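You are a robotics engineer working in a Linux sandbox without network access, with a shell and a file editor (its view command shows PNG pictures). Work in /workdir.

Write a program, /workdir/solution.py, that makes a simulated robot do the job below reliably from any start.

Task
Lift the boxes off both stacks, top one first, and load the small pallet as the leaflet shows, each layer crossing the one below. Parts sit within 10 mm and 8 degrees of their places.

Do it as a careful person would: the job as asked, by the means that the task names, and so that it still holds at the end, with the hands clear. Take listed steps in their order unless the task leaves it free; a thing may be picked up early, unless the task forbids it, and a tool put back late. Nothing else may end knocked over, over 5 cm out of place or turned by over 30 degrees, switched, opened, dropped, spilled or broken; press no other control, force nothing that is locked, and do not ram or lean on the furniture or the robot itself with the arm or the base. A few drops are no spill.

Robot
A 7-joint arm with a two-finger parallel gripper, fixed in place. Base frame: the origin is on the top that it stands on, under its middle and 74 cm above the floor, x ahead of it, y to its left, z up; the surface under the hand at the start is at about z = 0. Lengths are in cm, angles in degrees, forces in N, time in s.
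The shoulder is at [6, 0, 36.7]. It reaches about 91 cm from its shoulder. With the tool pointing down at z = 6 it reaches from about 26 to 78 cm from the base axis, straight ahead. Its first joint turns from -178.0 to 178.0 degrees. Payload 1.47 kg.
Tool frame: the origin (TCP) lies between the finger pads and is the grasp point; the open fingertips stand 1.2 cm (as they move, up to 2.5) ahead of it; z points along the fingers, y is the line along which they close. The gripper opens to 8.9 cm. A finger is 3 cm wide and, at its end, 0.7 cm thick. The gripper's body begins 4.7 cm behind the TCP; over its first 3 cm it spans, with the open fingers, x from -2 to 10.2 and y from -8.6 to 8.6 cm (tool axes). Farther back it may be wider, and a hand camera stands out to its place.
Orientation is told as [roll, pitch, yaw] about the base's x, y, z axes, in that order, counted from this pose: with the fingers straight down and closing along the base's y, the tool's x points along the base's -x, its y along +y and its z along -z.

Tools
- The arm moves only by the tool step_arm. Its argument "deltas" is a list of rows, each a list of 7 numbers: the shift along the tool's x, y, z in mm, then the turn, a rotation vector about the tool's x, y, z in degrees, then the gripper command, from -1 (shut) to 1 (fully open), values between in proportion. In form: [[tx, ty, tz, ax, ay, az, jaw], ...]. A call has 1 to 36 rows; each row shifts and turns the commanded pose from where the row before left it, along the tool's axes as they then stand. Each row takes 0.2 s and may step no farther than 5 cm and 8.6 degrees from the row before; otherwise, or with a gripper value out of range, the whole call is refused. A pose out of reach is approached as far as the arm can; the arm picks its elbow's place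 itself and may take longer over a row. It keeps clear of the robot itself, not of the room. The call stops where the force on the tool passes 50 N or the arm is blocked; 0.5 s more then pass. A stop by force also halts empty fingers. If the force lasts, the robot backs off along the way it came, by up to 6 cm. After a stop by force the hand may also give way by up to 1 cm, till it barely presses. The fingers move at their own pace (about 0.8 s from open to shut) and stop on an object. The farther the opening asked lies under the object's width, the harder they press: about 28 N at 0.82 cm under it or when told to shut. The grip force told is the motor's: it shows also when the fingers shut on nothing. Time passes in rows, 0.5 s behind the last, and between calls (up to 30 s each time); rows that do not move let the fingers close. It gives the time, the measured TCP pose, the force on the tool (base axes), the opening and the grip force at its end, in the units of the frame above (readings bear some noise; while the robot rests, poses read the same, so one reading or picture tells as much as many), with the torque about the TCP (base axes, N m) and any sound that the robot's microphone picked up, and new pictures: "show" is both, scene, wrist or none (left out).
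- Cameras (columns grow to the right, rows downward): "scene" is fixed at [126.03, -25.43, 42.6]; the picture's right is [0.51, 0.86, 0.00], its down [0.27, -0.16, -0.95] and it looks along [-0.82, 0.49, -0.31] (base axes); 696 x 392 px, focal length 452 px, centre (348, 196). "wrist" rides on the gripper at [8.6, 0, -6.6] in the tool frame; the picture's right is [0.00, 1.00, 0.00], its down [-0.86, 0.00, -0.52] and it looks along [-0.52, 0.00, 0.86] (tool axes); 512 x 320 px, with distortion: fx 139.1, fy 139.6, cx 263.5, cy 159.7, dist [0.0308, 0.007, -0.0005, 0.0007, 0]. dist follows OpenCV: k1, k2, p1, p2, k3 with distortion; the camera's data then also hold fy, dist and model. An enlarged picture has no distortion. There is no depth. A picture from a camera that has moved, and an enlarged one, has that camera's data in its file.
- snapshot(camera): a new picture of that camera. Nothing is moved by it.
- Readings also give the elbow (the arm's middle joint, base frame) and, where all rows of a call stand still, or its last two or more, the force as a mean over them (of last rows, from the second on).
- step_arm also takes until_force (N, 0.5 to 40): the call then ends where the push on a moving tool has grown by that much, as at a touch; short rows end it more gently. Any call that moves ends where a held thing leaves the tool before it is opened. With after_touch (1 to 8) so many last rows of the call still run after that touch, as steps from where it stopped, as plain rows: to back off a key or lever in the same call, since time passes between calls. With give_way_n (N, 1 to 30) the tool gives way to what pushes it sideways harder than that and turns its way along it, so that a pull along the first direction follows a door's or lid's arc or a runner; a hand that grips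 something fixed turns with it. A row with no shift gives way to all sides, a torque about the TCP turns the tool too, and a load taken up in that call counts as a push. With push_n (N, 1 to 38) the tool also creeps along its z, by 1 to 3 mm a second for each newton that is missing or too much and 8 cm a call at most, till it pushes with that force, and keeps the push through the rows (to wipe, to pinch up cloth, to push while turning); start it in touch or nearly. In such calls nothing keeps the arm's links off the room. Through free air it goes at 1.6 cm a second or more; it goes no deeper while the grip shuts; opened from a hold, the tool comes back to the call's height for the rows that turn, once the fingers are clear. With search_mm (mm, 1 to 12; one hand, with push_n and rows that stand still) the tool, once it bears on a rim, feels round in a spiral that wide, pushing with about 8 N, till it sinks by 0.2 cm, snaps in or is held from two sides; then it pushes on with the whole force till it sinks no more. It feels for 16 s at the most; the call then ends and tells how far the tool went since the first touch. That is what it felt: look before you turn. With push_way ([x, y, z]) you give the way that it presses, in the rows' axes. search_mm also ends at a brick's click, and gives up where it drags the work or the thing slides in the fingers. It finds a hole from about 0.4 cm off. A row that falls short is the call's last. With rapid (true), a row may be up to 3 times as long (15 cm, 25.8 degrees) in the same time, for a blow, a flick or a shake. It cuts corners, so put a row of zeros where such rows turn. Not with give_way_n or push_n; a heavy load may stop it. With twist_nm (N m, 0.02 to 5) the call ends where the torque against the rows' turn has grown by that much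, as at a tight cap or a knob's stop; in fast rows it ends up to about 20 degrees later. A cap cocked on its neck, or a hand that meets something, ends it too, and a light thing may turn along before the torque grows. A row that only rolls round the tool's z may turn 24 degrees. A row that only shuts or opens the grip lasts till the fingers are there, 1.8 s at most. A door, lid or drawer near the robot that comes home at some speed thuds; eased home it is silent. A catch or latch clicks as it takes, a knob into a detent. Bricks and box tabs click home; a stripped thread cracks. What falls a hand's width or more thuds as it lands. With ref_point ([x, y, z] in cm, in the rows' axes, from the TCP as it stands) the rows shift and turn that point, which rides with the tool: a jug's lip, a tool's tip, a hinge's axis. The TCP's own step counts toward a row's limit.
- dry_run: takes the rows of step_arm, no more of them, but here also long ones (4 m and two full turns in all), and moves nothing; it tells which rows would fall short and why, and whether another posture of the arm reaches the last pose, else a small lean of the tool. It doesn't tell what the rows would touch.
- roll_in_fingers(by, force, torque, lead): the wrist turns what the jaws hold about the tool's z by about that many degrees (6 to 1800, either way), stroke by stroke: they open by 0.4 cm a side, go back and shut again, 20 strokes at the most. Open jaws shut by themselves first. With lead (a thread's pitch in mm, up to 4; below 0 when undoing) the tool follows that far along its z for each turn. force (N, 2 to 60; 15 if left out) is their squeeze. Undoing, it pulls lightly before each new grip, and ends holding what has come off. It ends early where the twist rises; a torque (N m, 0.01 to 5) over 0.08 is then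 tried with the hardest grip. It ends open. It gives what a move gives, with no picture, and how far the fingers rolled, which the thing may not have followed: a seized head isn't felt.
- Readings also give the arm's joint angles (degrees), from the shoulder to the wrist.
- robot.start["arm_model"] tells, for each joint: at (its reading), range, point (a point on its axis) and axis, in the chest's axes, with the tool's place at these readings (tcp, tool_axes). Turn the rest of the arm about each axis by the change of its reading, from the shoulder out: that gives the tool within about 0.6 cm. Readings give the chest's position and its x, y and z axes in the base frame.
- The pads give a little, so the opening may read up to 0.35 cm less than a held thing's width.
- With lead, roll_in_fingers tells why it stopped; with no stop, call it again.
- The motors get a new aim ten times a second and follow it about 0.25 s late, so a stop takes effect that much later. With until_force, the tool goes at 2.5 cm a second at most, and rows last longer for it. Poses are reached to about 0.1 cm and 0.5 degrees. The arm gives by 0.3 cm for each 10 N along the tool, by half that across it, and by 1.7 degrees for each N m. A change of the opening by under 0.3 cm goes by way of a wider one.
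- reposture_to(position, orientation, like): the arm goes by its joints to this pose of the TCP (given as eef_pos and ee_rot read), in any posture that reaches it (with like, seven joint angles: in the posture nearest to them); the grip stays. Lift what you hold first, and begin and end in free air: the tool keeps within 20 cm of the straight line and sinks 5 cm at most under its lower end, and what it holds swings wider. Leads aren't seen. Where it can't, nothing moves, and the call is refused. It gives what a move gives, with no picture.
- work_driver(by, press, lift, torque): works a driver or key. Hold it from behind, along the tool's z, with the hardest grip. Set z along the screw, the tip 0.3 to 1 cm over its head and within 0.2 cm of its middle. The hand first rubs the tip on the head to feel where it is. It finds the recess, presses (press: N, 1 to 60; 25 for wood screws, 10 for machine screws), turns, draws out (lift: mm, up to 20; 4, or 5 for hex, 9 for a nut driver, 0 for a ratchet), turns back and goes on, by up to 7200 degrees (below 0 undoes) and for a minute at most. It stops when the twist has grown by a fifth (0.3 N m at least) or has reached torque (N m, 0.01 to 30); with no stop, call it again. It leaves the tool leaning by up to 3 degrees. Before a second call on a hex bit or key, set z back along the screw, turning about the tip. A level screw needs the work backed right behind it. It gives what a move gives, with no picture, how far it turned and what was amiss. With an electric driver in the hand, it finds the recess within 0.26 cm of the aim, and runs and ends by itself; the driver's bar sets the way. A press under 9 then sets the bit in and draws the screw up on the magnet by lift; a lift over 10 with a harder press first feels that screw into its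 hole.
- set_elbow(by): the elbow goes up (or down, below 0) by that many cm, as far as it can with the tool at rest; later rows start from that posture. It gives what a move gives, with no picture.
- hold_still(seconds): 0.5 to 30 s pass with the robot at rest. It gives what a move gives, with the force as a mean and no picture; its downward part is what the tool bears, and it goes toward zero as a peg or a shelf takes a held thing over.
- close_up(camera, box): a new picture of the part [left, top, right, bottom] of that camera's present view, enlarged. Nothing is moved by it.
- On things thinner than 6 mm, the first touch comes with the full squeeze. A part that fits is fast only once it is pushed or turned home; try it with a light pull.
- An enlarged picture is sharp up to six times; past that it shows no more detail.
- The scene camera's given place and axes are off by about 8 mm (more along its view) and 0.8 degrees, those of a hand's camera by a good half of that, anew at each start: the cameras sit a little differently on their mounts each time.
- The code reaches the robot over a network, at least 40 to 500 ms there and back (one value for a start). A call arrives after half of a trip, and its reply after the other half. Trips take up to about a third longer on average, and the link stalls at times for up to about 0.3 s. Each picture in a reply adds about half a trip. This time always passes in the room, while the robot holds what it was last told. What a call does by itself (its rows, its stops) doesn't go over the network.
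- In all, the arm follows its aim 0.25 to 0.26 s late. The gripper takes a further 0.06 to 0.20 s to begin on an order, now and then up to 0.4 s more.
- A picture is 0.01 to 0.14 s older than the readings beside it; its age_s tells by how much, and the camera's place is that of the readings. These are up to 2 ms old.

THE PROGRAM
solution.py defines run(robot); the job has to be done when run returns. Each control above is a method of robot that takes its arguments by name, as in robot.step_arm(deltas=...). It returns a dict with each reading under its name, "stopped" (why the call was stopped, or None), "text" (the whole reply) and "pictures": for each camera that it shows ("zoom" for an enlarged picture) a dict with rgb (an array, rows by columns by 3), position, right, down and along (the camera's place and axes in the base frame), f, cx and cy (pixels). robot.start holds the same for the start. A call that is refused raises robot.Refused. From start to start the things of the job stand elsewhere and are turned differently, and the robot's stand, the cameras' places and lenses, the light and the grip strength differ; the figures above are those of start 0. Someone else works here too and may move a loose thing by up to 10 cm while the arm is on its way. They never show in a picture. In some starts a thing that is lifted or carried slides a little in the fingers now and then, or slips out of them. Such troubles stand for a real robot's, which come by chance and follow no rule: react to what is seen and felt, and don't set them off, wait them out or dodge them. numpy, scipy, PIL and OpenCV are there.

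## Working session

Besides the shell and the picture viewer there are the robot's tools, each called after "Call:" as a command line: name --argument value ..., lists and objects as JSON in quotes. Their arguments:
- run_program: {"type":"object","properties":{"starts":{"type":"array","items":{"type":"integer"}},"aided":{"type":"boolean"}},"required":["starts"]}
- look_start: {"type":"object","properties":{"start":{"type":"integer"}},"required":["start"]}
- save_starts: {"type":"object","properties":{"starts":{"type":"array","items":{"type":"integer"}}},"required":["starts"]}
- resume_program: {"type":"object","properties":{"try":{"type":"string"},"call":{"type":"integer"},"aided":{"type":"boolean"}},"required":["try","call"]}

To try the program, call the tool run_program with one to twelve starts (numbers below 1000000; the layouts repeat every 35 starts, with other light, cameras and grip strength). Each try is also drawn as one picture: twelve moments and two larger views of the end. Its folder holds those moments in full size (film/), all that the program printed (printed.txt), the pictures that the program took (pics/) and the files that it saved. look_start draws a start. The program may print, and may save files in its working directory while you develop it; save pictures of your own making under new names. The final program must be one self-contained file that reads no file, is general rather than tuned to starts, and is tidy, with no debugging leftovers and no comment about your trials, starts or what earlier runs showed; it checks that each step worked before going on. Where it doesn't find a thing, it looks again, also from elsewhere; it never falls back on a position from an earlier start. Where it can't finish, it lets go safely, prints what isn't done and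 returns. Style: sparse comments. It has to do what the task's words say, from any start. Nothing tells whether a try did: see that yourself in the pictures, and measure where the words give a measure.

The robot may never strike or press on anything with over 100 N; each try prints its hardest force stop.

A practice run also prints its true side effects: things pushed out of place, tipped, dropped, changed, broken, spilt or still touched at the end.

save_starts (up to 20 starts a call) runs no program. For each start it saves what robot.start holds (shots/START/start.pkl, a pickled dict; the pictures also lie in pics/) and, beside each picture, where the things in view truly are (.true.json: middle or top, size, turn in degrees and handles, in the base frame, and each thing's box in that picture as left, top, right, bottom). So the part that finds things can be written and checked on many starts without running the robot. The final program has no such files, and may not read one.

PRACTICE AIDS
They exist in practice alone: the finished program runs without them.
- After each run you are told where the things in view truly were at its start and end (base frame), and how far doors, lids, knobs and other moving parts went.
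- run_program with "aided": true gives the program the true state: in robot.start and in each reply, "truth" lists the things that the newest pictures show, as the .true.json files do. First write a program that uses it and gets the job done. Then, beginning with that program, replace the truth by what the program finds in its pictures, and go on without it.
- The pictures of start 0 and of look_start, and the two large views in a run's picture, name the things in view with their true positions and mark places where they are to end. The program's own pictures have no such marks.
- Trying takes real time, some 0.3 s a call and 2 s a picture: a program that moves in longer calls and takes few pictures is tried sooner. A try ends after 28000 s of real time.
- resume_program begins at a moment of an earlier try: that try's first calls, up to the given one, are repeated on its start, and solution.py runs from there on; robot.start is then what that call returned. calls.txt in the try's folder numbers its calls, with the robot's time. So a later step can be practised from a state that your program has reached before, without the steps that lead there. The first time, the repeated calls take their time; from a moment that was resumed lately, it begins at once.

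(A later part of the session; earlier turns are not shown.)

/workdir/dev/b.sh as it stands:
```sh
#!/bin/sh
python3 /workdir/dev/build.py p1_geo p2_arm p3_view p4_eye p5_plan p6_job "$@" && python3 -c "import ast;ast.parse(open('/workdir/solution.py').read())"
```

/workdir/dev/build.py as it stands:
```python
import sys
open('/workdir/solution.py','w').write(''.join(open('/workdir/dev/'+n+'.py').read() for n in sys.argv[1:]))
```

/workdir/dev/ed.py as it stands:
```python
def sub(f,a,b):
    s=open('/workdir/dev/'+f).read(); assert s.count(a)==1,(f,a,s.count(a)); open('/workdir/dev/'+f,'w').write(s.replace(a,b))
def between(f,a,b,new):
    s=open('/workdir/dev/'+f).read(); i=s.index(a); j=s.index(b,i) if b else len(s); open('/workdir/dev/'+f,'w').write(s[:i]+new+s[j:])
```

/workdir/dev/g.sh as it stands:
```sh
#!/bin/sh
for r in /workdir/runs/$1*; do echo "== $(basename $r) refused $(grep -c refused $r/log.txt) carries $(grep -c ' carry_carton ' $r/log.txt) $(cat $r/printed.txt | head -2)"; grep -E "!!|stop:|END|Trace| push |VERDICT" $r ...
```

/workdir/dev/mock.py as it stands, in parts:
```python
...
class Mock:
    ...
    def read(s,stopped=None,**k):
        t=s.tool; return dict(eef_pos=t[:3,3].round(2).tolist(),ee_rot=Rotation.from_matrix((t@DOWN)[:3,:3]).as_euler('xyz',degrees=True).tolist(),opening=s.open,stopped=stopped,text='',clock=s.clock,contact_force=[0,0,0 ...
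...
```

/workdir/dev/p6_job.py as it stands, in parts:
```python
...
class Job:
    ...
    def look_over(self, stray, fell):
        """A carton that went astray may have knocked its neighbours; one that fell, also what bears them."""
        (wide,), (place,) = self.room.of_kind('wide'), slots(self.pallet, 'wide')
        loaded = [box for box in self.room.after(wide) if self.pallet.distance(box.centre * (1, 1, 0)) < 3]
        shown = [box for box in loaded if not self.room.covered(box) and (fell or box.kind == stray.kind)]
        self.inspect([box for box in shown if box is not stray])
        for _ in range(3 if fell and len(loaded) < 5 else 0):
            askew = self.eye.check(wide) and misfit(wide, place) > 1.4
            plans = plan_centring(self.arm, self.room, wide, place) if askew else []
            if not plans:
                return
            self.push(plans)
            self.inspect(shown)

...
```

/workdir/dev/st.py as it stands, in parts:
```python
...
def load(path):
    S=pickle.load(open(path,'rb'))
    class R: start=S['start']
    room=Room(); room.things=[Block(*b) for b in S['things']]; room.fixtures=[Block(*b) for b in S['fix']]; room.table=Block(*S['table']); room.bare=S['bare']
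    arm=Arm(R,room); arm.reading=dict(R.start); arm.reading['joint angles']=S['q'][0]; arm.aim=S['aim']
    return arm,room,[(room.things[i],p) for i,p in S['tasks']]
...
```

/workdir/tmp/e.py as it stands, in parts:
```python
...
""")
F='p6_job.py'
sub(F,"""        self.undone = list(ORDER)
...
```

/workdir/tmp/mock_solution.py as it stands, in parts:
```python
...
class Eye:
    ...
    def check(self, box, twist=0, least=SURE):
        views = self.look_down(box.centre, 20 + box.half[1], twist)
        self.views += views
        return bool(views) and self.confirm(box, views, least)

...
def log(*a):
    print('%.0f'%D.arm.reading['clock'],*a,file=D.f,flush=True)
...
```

Call:
run_program --starts '[355,356,357,358,359,360,361,362]' --aided true

```text
start 355: the program ran to its end; ended at 737 s after 370 calls; force stops 0; side effects: none; picture: runs/034_start355/film.png
truly, at the start (base frame, cm): wide flat box middle [25.2, -18.8, 16.9], turned 67.0 degrees; brown gearbox box middle [23.3, -23.0, 12.0], turned 157.0 degrees; brown gearbox box middle [27.1, -14.5, 12.0], turned 155.0 degrees; brown gearbox box middle [52.1, 23.5, 12.0], turned 75.0 degrees; brown gearbox box middle [66.6, 14.7, 12.0], turned 85.0 degrees; white coupling box middle [23.1, -23.1, 7.2], turned 157.0 degrees; white coupling box middle [26.9, -14.4, 7.2], turned 156.0 degrees; white coupling box middle [52.1, 23.8, 7.2], turned 75.0 degrees; white coupling box middle [66.6, 14.6, 7.2], turned 85.0 degrees; green filter box middle [23.3, -23.1, 2.4], turned 156.0 degrees; green filter box middle [27.3, -14.4, 2.4], turned 155.0 degrees; green filter box middle [52.1, 23.8, 2.4], turned 75.0 degrees; green filter box middle [66.5, 14.4, 2.4], turned 86.0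 degrees; pallet load leaflet middle [36.3, 44.1, 13.3], turned 42.0 degrees; small pallet middle [42.4, 2.8, 1.6], turned 45.0 degrees
truly, at the end (base frame, cm): wide flat box middle [42.2, 2.9, 5.6], turned 135.0 degrees; brown gearbox box middle [39.7, -4.2, 10.4], turned -45.0 degrees; brown gearbox box middle [35.5, 5.2, 10.4], turned -135.0 degrees; brown gearbox box middle [49.4, 0.2, 10.4], turned 45.0 degrees; brown gearbox box middle [45.0, 9.8, 10.4], turned 135.0 degrees; white coupling box middle [35.5, 0.2, 15.2], turned 135.0 degrees; white coupling box middle [39.9, 9.6, 15.2], turned -135.0 degrees; white coupling box middle [45.1, -4.1, 15.2], turned 45.0 degrees; white coupling box middle [49.2, 5.4, 15.2], turned 135.0 degrees; green filter box middle [39.8, -4.4, 20.0], turned -45.0 degrees; green filter box middle [35.5, 5.4, 20.0], turned -135.0 degrees; green filter box middle [49.4, 0.2, 20.0], turned 45.0 degrees; green filter box middle [44.9, 9.8, 20.0], turned 135.0 degrees; small pallet middle [42.5, 2.8, 1.6], turned 45.0 degrees

start 356: the program ran to its end; ended at 563 s after 336 calls; force stops 0; side effects: none; picture: runs/034_start356/film.png
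truly, at the start (base frame, cm): wide flat box middle [32.6, 12.4, 16.9], turned -26.0 degrees; brown gearbox box middle [28.5, 14.6, 12.0], turned 63.0 degrees; brown gearbox box middle [36.8, 10.3, 12.0], turned 62.0 degrees; brown gearbox box middle [73.8, -3.6, 12.0], turned -71.0 degrees; brown gearbox box middle [86.8, 14.2, 12.0], turned -84.0 degrees; white coupling box middle [28.5, 14.8, 7.2], turned 63.0 degrees; white coupling box middle [36.9, 10.5, 7.2], turned 63.0 degrees; white coupling box middle [74.0, -3.8, 7.2], turned -72.0 degrees; white coupling box middle [86.7, 14.3, 7.2], turned -85.0 degrees; green filter box middle [28.4, 14.6, 2.4], turned 62.0 degrees; green filter box middle [36.9, 10.1, 2.4], turned 62.0 degrees; green filter box middle [74.0, -3.8, 2.4], turned -71.0 degrees; green filter box middle [86.8, 14.5, 2.4], turned -83.0 degrees; small pallet middle [57.0, 7.0, 1.6], turned 0.0 degrees
truly, at the end (base frame, cm): wide flat box middle [57.1, 6.8, 5.6], turned 0.0 degrees; brown gearbox box middle [54.1, 13.7, 10.4], turned 0.0 degrees; brown gearbox box middle [59.8, 0.3, 10.4], turned 0.0 degrees; brown gearbox box middle [63.8, 10.0, 10.4], turned -90.0 degrees; brown gearbox box middle [50.3, 3.9, 10.4], turned -90.0 degrees; white coupling box middle [60.1, 13.7, 15.2], turned 0.0 degrees; white coupling box middle [54.2, 0.2, 15.2], turned -1.0 degrees; white coupling box middle [63.7, 4.1, 15.2], turned -90.0 degrees; white coupling box middle [50.3, 10.2, 15.2], turned -90.0 degrees; green filter box middle [63.8, 10.1, 20.0], turned 90.0 degrees; green filter box middle [59.8, 0.1, 20.0], turned 0.0 degrees; green filter box middle [50.2, 4.0, 20.0], turned -90.0 degrees; green filter box middle [94.9, 17.4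, 2.4], turned -85.0 degrees; small pallet middle [57.0, 6.8, 1.6], turned 0.0 degrees; pallet load leaflet middle [73.8, 42.6, 13.3], turned 19.0 degrees
Stopped: the hand has no way to get at a box. Not done: loading the green boxes.

start 357: the program ran to its end; ended at 558 s after 311 calls; force stops 0; side effects: none; picture: runs/034_start357/film.png
truly, at the start (base frame, cm): wide flat box middle [23.0, -16.5, 16.9], turned 39.0 degrees; brown gearbox box middle [19.3, -19.4, 12.0], turned 129.0 degrees; brown gearbox box middle [26.7, -13.6, 12.0], turned 127.0 degrees; brown gearbox box middle [40.4, 28.3, 12.0], turned 60.0 degrees; brown gearbox box middle [55.6, 35.6, 12.0], turned -62.0 degrees; white coupling box middle [19.2, -19.3, 7.2], turned 129.0 degrees; white coupling box middle [26.6, -13.4, 7.2], turned 128.0 degrees; white coupling box middle [40.4, 28.6, 7.2], turned 60.0 degrees; white coupling box middle [55.4, 35.7, 7.2], turned -63.0 degrees; green filter box middle [19.3, -19.4, 2.4], turned 128.0 degrees; green filter box middle [26.9, -13.6, 2.4], turned 127.0 degrees; green filter box middle [40.5, 28.6, 2.4], turned 60.0 degrees; green filter box middle [55.4, 35.9, 2.4], turned -61.0 degrees; small pallet middle [31.8, 6.4, 1.6], turned 45.0 degrees
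truly, at the end (base frame, cm): wide flat box middle [31.7, 6.4, 5.6], turned 135.0 degrees; brown gearbox box middle [25.0, 9.0, 10.4], turned -135.0 degrees; brown gearbox box middle [38.9, 3.7, 10.4], turned -135.0 degrees; brown gearbox box middle [29.4, -0.9, 10.4], turned -45.0 degrees; white coupling box middle [34.6, -0.6, 15.2], turned -135.0 degrees; white coupling box middle [29.3, 13.3, 15.2], turned -135.0 degrees; white coupling box middle [38.9, 8.8, 15.2], turned -45.0 degrees; white coupling box middle [24.8, 3.7, 15.2], turned -45.0 degrees; green filter box middle [25.0, 8.9, 20.0], turned -135.0 degrees; green filter box middle [29.3, -0.7, 20.0], turned 135.0 degrees; green filter box middle [39.0, 3.9, 20.0], turned 45.0 degrees; green filter box middle [34.5, 13.2, 20.0], turned -45.0 degrees; small pallet middle [31.9, 6.3, 1.6], turned 45.0 degrees

start 358: the program ran to its end; ended at 636 s after 364 calls; force stops 0; side effects: none; picture: runs/034_start358/film.png
truly, at the start (base frame, cm): wide flat box middle [25.7, -10.4, 16.9], turned 59.0 degrees; brown gearbox box middle [23.2, -14.3, 12.0], turned 149.0 degrees; brown gearbox box middle [28.1, -6.4, 12.0], turned 148.0 degrees; brown gearbox box middle [61.4, 11.9, 12.0], turned -46.0 degrees; brown gearbox box middle [57.7, 27.9, 12.0], turned -41.0 degrees; white coupling box middle [23.0, -14.3, 7.2], turned 149.0 degrees; white coupling box middle [28.0, -6.2, 7.2], turned 149.0 degrees; white coupling box middle [61.6, 11.8, 7.2], turned -47.0 degrees; white coupling box middle [57.5, 28.0, 7.2], turned -42.0 degrees; green filter box middle [23.2, -14.4, 2.4], turned 148.0 degrees; green filter box middle [28.3, -6.3, 2.4], turned 147.0 degrees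; green filter box middle [61.6, 11.7, 2.4], turned -46.0 degrees; green filter box middle [57.4, 28.2, 2.4], turned -40.0 degrees; small pallet middle [42.4, 9.9, 1.6], turned 45.0 degrees
truly, at the end (base frame, cm): wide flat box middle [42.5, 9.8, 5.6], turned 45.0 degrees; brown gearbox box middle [35.4, 12.2, 10.4], turned -135.0 degrees; brown gearbox box middle [49.4, 7.4, 10.4], turned -135.0 degrees; brown gearbox box middle [39.9, 3.0, 10.4], turned -45.0 degrees; brown gearbox box middle [45.1, 16.8, 10.4], turned -45.0 degrees; white coupling box middle [45.1, 2.8, 15.2], turned -135.0 degrees; white coupling box middle [39.8, 16.8, 15.2], turned -135.0 degrees; white coupling box middle [35.5, 7.3, 15.2], turned -45.0 degrees; white coupling box middle [49.5, 12.6, 15.2], turned -45.0 degrees; green filter box middle [35.6, 12.4, 20.0], turned -135.0 degrees; green filter box middle [49.2, 7.2, 20.0], turned -135.0 degrees; green filter box middle [39.8, 3.1, 20.0], turned -45.0 degrees; green filter box middle [45.1, 16.8, 20.0], turned -45.0 degrees; small pallet middle [42.5, 9.9, 1.6], turned 45.0 degrees

start 359: the program ran to its end; ended at 541 s after 314 calls; force stops 0; side effects: none; picture: runs/034_start359/film.png
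truly, at the start (base frame, cm): wide flat box middle [34.1, -25.3, 16.9], turned 42.0 degrees; brown gearbox box middle [30.6, -28.4, 12.0], turned 132.0 degrees; brown gearbox box middle [37.6, -22.2, 12.0], turned 131.0 degrees; brown gearbox box middle [57.6, 16.0, 12.0], turned 124.0 degrees; brown gearbox box middle [66.8, 24.2, 12.0], turned -69.0 degrees; white coupling box middle [30.4, -28.3, 7.2], turned 132.0 degrees; white coupling box middle [37.5, -22.0, 7.2], turned 132.0 degrees; white coupling box middle [57.3, 16.1, 7.2], turned 123.0 degrees; white coupling box middle [66.6, 24.3, 7.2], turned -70.0 degrees; green filter box middle [30.5, -28.5, 2.4], turned 131.0 degrees; green filter box middle [37.8, -22.2, 2.4], turned 130.0 degrees; green filter box middle [57.4, 16.2, 2.4], turned 124.0 degrees; green filter box middle [66.6, 24.5, 2.4], turned -69.0 degrees
truly, at the end (base frame, cm): wide flat box middle [42.2, 2.8, 5.6], turned 135.0 degrees; brown gearbox box middle [49.3, 0.0, 10.4], turned -135.0 degrees; brown gearbox box middle [35.4, 5.2, 10.4], turned -135.0 degrees; brown gearbox box middle [44.9, 9.7, 10.4], turned 135.0 degrees; brown gearbox box middle [39.7, -4.1, 10.4], turned -45.0 degrees; white coupling box middle [39.6, 9.5, 15.2], turned -134.0 degrees; white coupling box middle [35.4, 0.2, 15.2], turned 135.0 degrees; white coupling box middle [49.3, 5.4, 15.2], turned 135.0 degrees; white coupling box middle [45.1, -4.2, 15.2], turned -135.0 degrees; green filter box middle [49.4, 0.1, 20.0], turned -135.0 degrees; green filter box middle [39.9, -4.2, 20.0], turned 135.0 degrees; green filter box middle [45.0, 9.7, 20.0], turned 135.0 degrees; green filter box middle [35.6, 5.4, 20.0], turned -135.0 degrees; small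 pallet middle [42.5, 2.8, 1.6], turned 45.0 degrees

start 360: the program ran to its end; ended at 622 s after 330 calls; force stops 0; side effects: none; picture: runs/034_start360/film.png
truly, at the start (base frame, cm): wide flat box middle [25.9, -16.9, 16.9], turned 14.0 degrees; brown gearbox box middle [21.3, -17.9, 12.0], turned 104.0 degrees; brown gearbox box middle [30.4, -15.8, 12.0], turned 103.0 degrees; brown gearbox box middle [50.6, 19.4, 12.0], turned 157.0 degrees; brown gearbox box middle [65.3, 25.9, 12.0], turned 147.0 degrees; white coupling box middle [21.2, -17.8, 7.2], turned 104.0 degrees; white coupling box middle [30.4, -15.6, 7.2], turned 104.0 degrees; white coupling box middle [50.3, 19.3, 7.2], turned 157.0 degrees; white coupling box middle [65.5, 25.9, 7.2], turned 146.0 degrees; green filter box middle [21.2, -18.0, 2.4], turned 103.0 degrees; green filter box middle [30.6, -15.9, 2.4], turned 102.0 degrees; green filter box middle [50.4, 19.4, 2.4], turned 157.0 degrees; green filter box middle [65.7, 25.7, 2.4], turned 148.0 degrees; pallet load leaflet middle [35.6, 41.9, 13.3], turned 50.0 degrees; small pallet middle [42.4, 2.8, 1.6], turned 45.0 degrees
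truly, at the end (base frame, cm): wide flat box middle [42.4, 2.9, 5.6], turned 45.0 degrees; brown gearbox box middle [49.4, 0.1, 10.4], turned 45.0 degrees; brown gearbox box middle [45.3, 9.7, 10.4], turned 135.0 degrees; brown gearbox box middle [39.9, -4.2, 10.4], turned 135.0 degrees; brown gearbox box middle [35.7, 5.5, 10.4], turned -135.0 degrees; white coupling box middle [45.1, -4.2, 15.2], turned -135.0 degrees; white coupling box middle [49.6, 5.4, 15.2], turned 135.0 degrees; white coupling box middle [35.6, 0.1, 15.2], turned 135.0 degrees; white coupling box middle [40.0, 9.7, 15.2], turned -136.0 degrees; green filter box middle [35.6, 5.5, 20.0], turned -135.0 degrees; green filter box middle [45.2, 9.6, 20.0], turned 135.0 degrees; green filter box middle [39.9, -4.0, 20.0], turned 135.0 degrees; green filter box middle [49.5, 0.2, 20.0], turned -135.0 degrees; small pallet middle [42.5, 2.7, 1.6], turned 45.0 degrees

start 361: the program ran to its end; ended at 711 s after 349 calls; force stops 0; side effects: none; picture: runs/034_start361/film.png
truly, at the start (base frame, cm): wide flat box middle [27.8, -6.3, 16.9], turned -63.0 degrees; brown gearbox box middle [29.9, -10.5, 12.0], turned 25.0 degrees; brown gearbox box middle [51.0, -44.7, 12.0], turned 17.0 degrees; brown gearbox box middle [69.7, -53.7, 12.0], turned -152.0 degrees; white coupling box middle [25.9, -1.9, 7.2], turned 26.0 degrees; white coupling box middle [30.1, -10.4, 7.2], turned 26.0 degrees; white coupling box middle [51.2, -44.5, 7.2], turned 17.0 degrees; white coupling box middle [69.8, -53.6, 7.2], turned -153.0 degrees; green filter box middle [25.7, -2.0, 2.4], turned 26.0 degrees; green filter box middle [29.8, -10.7, 2.4], turned 25.0 degrees; green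 filter box middle [51.2, -44.6, 2.4], turned 17.0 degrees; green filter box middle [70.1, -53.5, 2.4], turned -151.0 degrees
truly, at the end (base frame, cm): wide flat box middle [38.1, -28.5, 5.6], turned -44.0 degrees; brown gearbox box middle [40.5, -21.2, 10.4], turned -45.0 degrees; brown gearbox box middle [45.2, -30.8, 10.4], turned 45.0 degrees; brown gearbox box middle [35.6, -35.3, 10.4], turned -45.0 degrees; brown gearbox box middle [31.6, -25.5, 10.4], turned -134.0 degrees; white coupling box middle [31.0, -30.8, 15.2], turned -45.0 degrees; white coupling box middle [45.3, -25.7, 15.2], turned -45.0 degrees; white coupling box middle [40.9, -35.2, 15.2], turned 45.0 degrees; white coupling box middle [35.9, -21.2, 15.2], turned -134.0 degrees; green filter box middle [40.9, -21.5, 20.0], turned -45.0 degrees; green filter box middle [35.7, -35.2, 20.0], turned -45.0 degrees; green filter box middle [31.4, -25.7, 20.0], turned 45.0 degrees; green filter box middle [45.1, -30.9, 20.0], turned -135.0 degrees; small pallet middle [38.2, -28.3, 1.6], turned -45.0 degrees

start 362: the program ran to its end; ended at 666 s after 387 calls; force stops 0; side effects: none; picture: runs/034_start362/film.png
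truly, at the start (base frame, cm): wide flat box middle [19.3, -22.0, 16.9], turned 18.0 degrees; brown gearbox box middle [14.9, -23.3, 12.0], turned 107.0 degrees; brown gearbox box middle [23.8, -20.7, 12.0], turned 106.0 degrees; brown gearbox box middle [53.1, 13.8, 12.0], turned 115.0 degrees; brown gearbox box middle [63.7, 31.4, 12.0], turned -36.0 degrees; white coupling box middle [14.7, -23.2, 7.2], turned 107.0 degrees; white coupling box middle [23.8, -20.4, 7.2], turned 107.0 degrees; white coupling box middle [52.9, 13.9, 7.2], turned 115.0 degrees; white coupling box middle [63.5, 31.4, 7.2], turned -37.0 degrees; green filter box middle [14.8, -23.3, 2.4], turned 106.0 degrees; green filter box middle [24.0, -20.8, 2.4], turned 106.0 degrees; green filter box middle [52.9, 14.0, 2.4], turned 115.0 degrees; green filter box middle [63.3, 31.6, 2.4], turned -35.0 degrees; small pallet middle [38.9, -0.7, 1.6], turned 45.0 degrees
truly, at the end (base frame, cm): wide flat box middle [39.0, -0.8, 5.6], turned 45.0 degrees; brown gearbox box middle [32.0, 1.7, 10.4], turned -135.0 degrees; brown gearbox box middle [45.9, -3.5, 10.4], turned 45.0 degrees; brown gearbox box middle [41.5, 6.1, 10.4], turned 135.0 degrees; brown gearbox box middle [36.4, -7.8, 10.4], turned -45.0 degrees; white coupling box middle [36.3, 5.9, 15.2], turned -135.0 degrees; white coupling box middle [32.1, -3.5, 15.2], turned 135.0 degrees; white coupling box middle [45.9, 1.9, 15.2], turned 135.0 degrees; white coupling box middle [41.5, -7.8, 15.2], turned -135.0 degrees; green filter box middle [31.9, 1.8, 20.0], turned -135.0 degrees; green filter box middle [45.8, -3.5, 20.0], turned -135.0 degrees; green filter box middle [41.5, 6.2, 20.0], turned 135.0 degrees; green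 filter box middle [36.4, -7.8, 20.0], turned -45.0 degrees; small pallet middle [39.0, -0.8, 1.6], turned 45.0 degrees
```

```bash
cd /workdir; sh dev/g.sh 034 190 8 | grep -v END; grep -h -B1 ROUND runs/034*/log.txt | grep -v ROUND | grep sup | sed 's/.*sup/sup/' | cut -c1-120;  grep -vE "face<|scan<| let_go|inspect" runs/034_start356/log.txt | cut -c1-190 | tail -22
```

```text
== 034_start355 refused 2 carries 14 
735 VERDICT pallet [-0.07 -0.08] w 0.32/0 | b 0.33/0 0.31/0 0.15/0 0.27/0 | w 0.05/0 0.25/0 0.15/0 0.06/0 | g 0.25/0 0.45/0 0.15/0 0.33/0
== 034_start356 refused 0 carries 11 Stopped: the hand has no way to get at a box. Not done: loading the green boxes.
558 !! TROUBLE the hand has no way to get at a box | raise Trouble('the hand has no way to get at a box') [83.04, 9.73, 30.38] o 8.89 F [0.4, -0.8, -0.1] 
563 VERDICT pallet [-0.01  0.22] w 0.10/0 | b 0.28/0 0.08/0 0.18/0 0.33/0 | w 0.33/0 0.48/0 0.13/1 0.24/0 | g 10.19/90 0.22/0 0.15/0 0.41/0
== 034_start357 refused 0 carries 12 
557 VERDICT pallet [-0.06  0.01] w 0.22/0 | b 0.17/0 0.46/0 0.25/0 0.17/0 | w 0.25/0 0.35/0 0.17/0 0.27/0 | g 0.15/0 0.25/0 0.41/0 0.15/0
== 034_start358 refused 0 carries 13 
125 push 
480       stop: stopped in row 8: the held thing left the tool; the commanded pose is  [37.74, -0.65, 30.67] goal [49.83  7.71 30.69] F [0.6, -1.8, 0.3] o 0.0 
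480 !! TROUBLE a move ended short (stopped in row 8: the held thing left the tool; the commanded pose is now the measured one) | arm.go(raised(goal, height) @ hold) [37.74, -0.65, 30.67] o 0
635 VERDICT pallet [-0.    0.01] w 0.10/0 | b 0.47/0 0.15/0 0.19/0 0.15/0 | w 0.17/0 0.25/0 0.35/0 0.26/0 | g 0.19/0 0.10/0 0.10/0 0.15/0
== 034_start359 refused 0 carries 12 
540 VERDICT pallet [-0.04 -0.05] w 0.30/0 | b 0.41/0 0.24/0 0.19/0 0.26/0 | w 0.29/1 0.35/0 0.25/0 0.05/0 | g 0.15/0 0.25/0 0.17/0 0.19/0
== 034_start360 refused 0 carries 13 
620 VERDICT pallet [0.03 0.07] w 0.22/0 | b 0.19/0 0.15/0 0.15/0 0.31/0 | w 0.27/1 0.15/0 0.15/0 0.36/0 | g 0.24/0 0.06/0 0.27/0 0.17/0
== 034_start361 refused 0 carries 12 
708 VERDICT pallet [0.02 0.  ] w 0.22/1 | b 0.47/0 0.24/1 0.25/0 0.27/0 | w 0.35/0 0.47/1 0.46/0 0.17/0 | g 0.10/0 0.05/0 0.19/0 0.15/0
== 034_start362 refused 3 carries 14 
515       stop: stopped in row 6: the force on the tool changed by as much as was aske [24.83, -23.79, 5.56] goal [ 24.83 -23.77   3.76] F [-0.5, 0.5, 0.7] o 8.05 
515 !! TROUBLE the hand met something on its way to a carton | raise Trouble('the hand met something on its way to a carton [24.83, -23.79, 5.56] o 8.05 F [-0.5, 0.5, 0.7] 
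665 VERDICT pallet [-0.05  0.  ] w 0.00/0 | b 0.27/0 0.25/0 0.17/0 0.19/0 | w 0.10/0 0.17/0 0.27/0 0.17/0 | g 0.35/0 0.25/0 0.10/0 0.27/0
sup 0.75 moved [-0.01  0.01  0.  ] [0. 0. 0.] | err 0.19 [ 0.01 -0.19 -0.  ] yaw -0.3 tilt 0/0
sup 0.56 moved [0.11 0.91 0.  ] [0. 0. 0.] | err 1.03 [-0.72 -0.73 -0.  ] yaw -0.3 tilt 0/0
sup 0.81 moved [-0.01 -0.03  0.  ] [ 0.  0. -0.] | err 0.05 [ 0.02 -0.05 -0.  ] yaw -0.1 tilt 0/0
sup 0.51 moved [-0.16  1.62  0.  ] [0. 0. 2.] | err 1.64 [-1.63 -0.2  -0.  ] yaw 1.7 tilt 0/0
sup 0.75 moved [ 0.08 -0.02  0.  ] [0. 0. 0.] | err 0.14 [-0.12 -0.07  0.  ] yaw -0.1 tilt 0/0
sup 0.60 moved [0.14 0.03 0.  ] [0. 0. 0.] | err 0.21 [-0.2  -0.06  0.  ] yaw -0.3 tilt 0/0
sup 0.78 moved [-0.01 -0.02  0.  ] [ 0.  0. -0.] | err 0.07 [ 0.07 -0.02 -0.  ] yaw 0.5 tilt 0/0
sup 0.54 moved [-0.43  1.14  0.  ] [ 0.  0. -0.] | err 1.23 [-0.45 -1.15 -0.  ] yaw 0.1 tilt 0/0
sup 0.72 moved [-0.07 -0.03  0.  ] [ 0.  0. -0.] | err 0.18 [ 0.06 -0.17 -0.  ] yaw -0.1 tilt 0/0
sup 0.56 moved [0.11 1.16 0.  ] [ 0.  0. -0.] | err 1.27 [-0.91 -0.89 -0.  ] yaw 0.0 tilt 0/0
sup 0.63 moved [0.06 0.91 0.  ] [0. 0. 0.] | err 0.96 [-0.58 -0.76 -0.  ] yaw -0.2 tilt 0/0
sup 0.54 moved [-0.71  0.4   0.  ] [0. 0. 0.] | err 1.01 [ 0.32 -0.96 -0.  ] yaw -0.2 tilt 0/0
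sup 0.77 moved [-0.03  0.    0.  ] [0. 0. 0.] | err 0.06 [-0.05  0.02  0.  ] yaw -0.5 tilt 0/0
sup 0.70 moved [-0.24 -0.02  0.  ] [ 0.  0. -0.] | err 0.24 [-0.19 -0.14  0.  ] yaw -0.9 tilt 0/0
sup 0.81 moved [-0.   -0.01  0.  ] [ 0.  0. -0.] | err 0.15 [ 0.04 -0.15 -0.  ] yaw -0.2 tilt 0/0
sup 0.64 moved [ 0.09 -0.02  0.  ] [ 0.  0. -0.] | err 0.08 [-0.02 -0.07 -0.  ] yaw -0.3 tilt 0/0
492 carry_carton green [28.49 14.54  2.4 ] o0 R0 p15 -> [63.74 10.07] q [ 38 -19   2 145  -6  68 -21]
493     confirm<carry_carton green pic [85] sup 0.94 moved [-0.11  0.06  0.  ] [ 0.  0. -1.] | err 0.14 [-0.01 -0.14  0.  ] yaw 0.8 tilt 0/0
520     confirm<carry_carton green pic [88] sup 0.80 moved [-0.13 -0.08  0.  ] [ 0.  0. -0.] | err 0.19 [ 0.02 -0.16  0.1 ] yaw -0.3 tilt 0/0
520     confirm<carry_carton green pic [88] sup 0.38 moved [1.15 0.05 0.  ] [ 0.  0. -1.] | err 5.01 [-0.05 -5.01  0.1 ] yaw -1.0 tilt 0/0
520     confirm<carry_carton green pic [88] sup 0.53 moved [1.41 0.   0.  ] [ 0.  0. -0.] | err 1.75 [ 0.01 -1.74  0.1 ] yaw -0.3 tilt 0/0
520     confirm<carry_carton green pic [88] sup 0.57 moved [-1.22 -0.    0.  ] [ 0.  0. -0.] | err 1.62 [0.03 1.62 0.1 ] yaw -0.4 tilt 0/0
520     confirm<carry_carton green pic [88] sup 0.43 moved [-1.05 -0.01  0.  ] [ 0.  0. -0.] | err 4.79 [0.05 4.79 0.1 ] yaw -0.3 tilt 0/0
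520 drag 
520 drag 
520 recover 
531     confirm<check green pic [89, 90] sup 0.97 moved [-0.   -0.02  0.  ] [ 0.  0. -0.] | err 0.07 [-0.06 -0.05  0.  ] yaw -0.3 tilt 0/0
536 drag 
536 drag 
536 recover 
545     confirm<check green pic [91, 92] sup 0.96 moved [ 0.06 -0.01  0.  ] [ 0.  0. -0.] | err 0.13 [-0.07 -0.11  0.  ] yaw -0.5 tilt 0/0
549 drag 
549 drag 
549 recover 
558     confirm<check green pic [93, 94] sup 0.97 moved [0.01 0.04 0.  ] [0. 0. 0.] | err 0.12 [-0.02 -0.11  0.  ] yaw -0.2 tilt 0/0
558 !! TROUBLE the hand has no way to get at a box | raise Trouble('the hand has no way to get at a box') [83.04, 9.73, 30.38] o 8.89 F [0.4, -0.8, -0.1] 
563 VERDICT pallet [-0.01  0.22] w 0.10/0 | b 0.28/0 0.08/0 0.18/0 0.33/0 | w 0.33/0 0.48/0 0.13/1 0.24/0 | g 10.19/90 0.22/0 0.15/0 0.41/0
563 END cpu 110 pics 95 ['green'] mount [ 0.07 -0.04  0.05] [0.06 0.11 0.01] cast [ 0.01 -0.04] [('leaflet', array([74.37, 41.08, 13.3 ]), array([42. , 30.5,  0.4])), ('wall', array([57.04, 
```

```bash
cd /workdir; grep -vE "face<|scan<| let_go|inspect" runs/034_start356/log.txt | grep -vE "confirm<carry_carton.*sup 0\.[2-6]" | cut -c1-170 | sed -n '/load_layer/,$p' | grep -nE "carry_carton [bwg]|drag|recover|hunt|check|load_layer" | grep -v "confirm<carry" | head -40; python3 - <<'E'
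import pickle,numpy as np
P,F=pickle.load(open('/workdir/runs/034_start356/pics.pkl','rb')); last=None
for n,p in enumerate(P):
    T=[t for t in p[3] if t['name'].startswith('green') and t['centre'][0]>80]
    if T:
        c=np.round(T[0]['centre'],1)
        if last is None or np.linalg.norm(c-last)>0.3: print(n,p[4],c,T[0]['yaw'],p[1][:3,3])
        last=c
E
```

```text
1:106 load_layer 
2:110 carry_carton brown [86.81 14.15 12.  ] o0 R-26 p-0 -> [50.24  3.97] q [ 10  53   0  67  -3  34 -84]
5:142 carry_carton brown [73.77 -3.6  12.  ] o0 R0 p-0 -> [63.74 10.07] q [-2 49 -1 62  1 69 68]
10:178 carry_carton brown [36.79 10.26 12.  ] o-1.8 R0 p-0 -> [60.04  0.27] q [ 17 -21  -1 157   0  44 -46]
13:205 carry_carton brown [28.49 14.54 12.  ] o4.5 R0 p-0 -> [53.94 13.77] q [ 36 -22   1 158   0  44 -27]
18:241 load_layer 
19:244 carry_carton white [86.79 14.22  7.2 ] o0 R-26 p-0 -> [50.24 10.07] q [ 12  57  -2  67  -2  30 -84]
22:270 drag 
23:283 recover 
24:289     confirm<check green pic [54, 55] sup 0.02 moved [ 1.2  -1.23  0.  ] [0. 0. 6.] | err 7.26 [-7.02 -1.85  0.  ] yaw 7.6 tilt 0/0
25:289     confirm<check green pic [54, 55] sup 0.16 moved [ 1.13 -0.85  0.  ] [ 0.  0. -8.] | err 8.21 [-5.12 -6.42  0.  ] yaw 0.1 tilt 0/0
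26:289     confirm<check green pic [54, 55] sup 0.24 moved [ 1.23 -1.29  0.  ] [ 0.  0. -8.] | err 6.30 [-5.37 -3.3   0.  ] yaw -0.7 tilt 0/0
27:289     confirm<check green pic [54, 55] sup 0.12 moved [-1.27 -1.23  0.  ] [ 0.  0. -2.] | err 6.19 [-6.19  0.1   0.  ] yaw 5.1 tilt 0/0
28:289     confirm<check green pic [54, 55] sup 0.05 moved [-0.96 -0.99  0.  ] [0. 0. 5.] | err 7.87 [-7.15  3.28  0.  ] yaw 12.2 tilt 0/0
29:298     hunt green pic [56, 57, 58, 59] span 26 score 0.84 [94.97 17.37  2.36] up [ 0. -0.  1.] err 0.09 [ 0.07 -0.03 -0.04] yaw -0.6 tilt 0/0
30:311     hunt green pic [60, 61, 62] span 4 score 0.91 [94.95 17.52  2.43] up [-0.  0.  1.] err 0.14 [0.05 0.12 0.03] yaw -0.3 tilt 0/0
32:311 drag 
33:322 carry_carton white [73.79 -3.58  7.2 ] o0 R0 p-0 -> [63.74  3.97] q [-2 49 -1 63  1 68 68]
36:345 drag 
37:352 carry_carton white [36.79 10.26  7.2 ] o1.8 R0 p-0 -> [53.94  0.27] q [ 19 -15   2 153   1  43 -42]
40:379 drag 
41:385 carry_carton white [28.49 14.54  7.2 ] o-3 R0 p15 -> [60.04 13.77] q [ 36 -20   2 155  -7  59 -22]
44:410 drag 
45:418 load_layer 
46:418 drag 
47:424 carry_carton green [73.79 -3.58  2.4 ] o-1.8 R0 p-0 -> [50.24  3.97] q [-4 51 -1 59  1 70 67]
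50:450 drag 
51:457 carry_carton green [36.79 10.26  2.4 ] o0 R0 p-0 -> [60.04  0.27] q [ 19 -24   0 151   0  53 -44]
54:485 drag 
55:492 carry_carton green [28.49 14.54  2.4 ] o0 R0 p15 -> [63.74 10.07] q [ 38 -19   2 145  -6  68 -21]
58:520 drag 
59:520 drag 
60:520 recover 
61:531     confirm<check green pic [89, 90] sup 0.97 moved [-0.   -0.02  0.  ] [ 0.  0. -0.] | err 0.07 [-0.06 -0.05  0.  ] yaw -0.3 tilt 0/0
62:536 drag 
63:536 drag 
64:536 recover 
65:545     confirm<check green pic [91, 92] sup 0.96 moved [ 0.06 -0.01  0.  ] [ 0.  0. -0.] | err 0.13 [-0.07 -0.11  0.  ] yaw -0.5 tilt 0/0
66:549 drag 
67:549 drag 
0 3.4 [86.8 14.5  2.4] -83.0 [46.89  2.81 48.03]
54 287.7 [94.9 17.4  2.4] -85.0 [78.98 18.46 27.63]
```

```bash
cd /workdir/dev; python3 - <<'E'
from ed import *
sub('p6_job.py','askew = self.eye.check(wide) and','askew = self.eye.check(wide, least=0.7) and')
E
cd ..; sh dev/b.sh x_dev; python3 - <<'E'
import pickle,glob,numpy as np,re
# how the other worker moves things: jumps in the true place of a box that the hand had not yet held
for f in sorted(glob.glob('/workdir/runs/0[23]*/log.txt')):
    r=f.split('/')[3]
    if int(r[:3])<23 or r[:3] in('028','029','033'): continue
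    L=open(f).read().splitlines()
    for i,l in enumerate(L):
        if 'not where it was' in l:
            prev=[x for x in L[:i] if ' carry_carton ' in x or 'carry_wide' in x][-1]; nx=[x for x in L[i:] if ' carry_carton ' in x][:1]
            print(r,re.sub(r'\s+',' ',prev)[:48],'=>',re.sub(r'\s+',' ',nx[0])[:48] if nx else '')
E
```

```text
027_start177 408 carry_carton green [ 31.91 -17.85 2.4 ] o-4. => 488 carry_carton green [ 70.03 -15.53 2.4 ] o0 R
```

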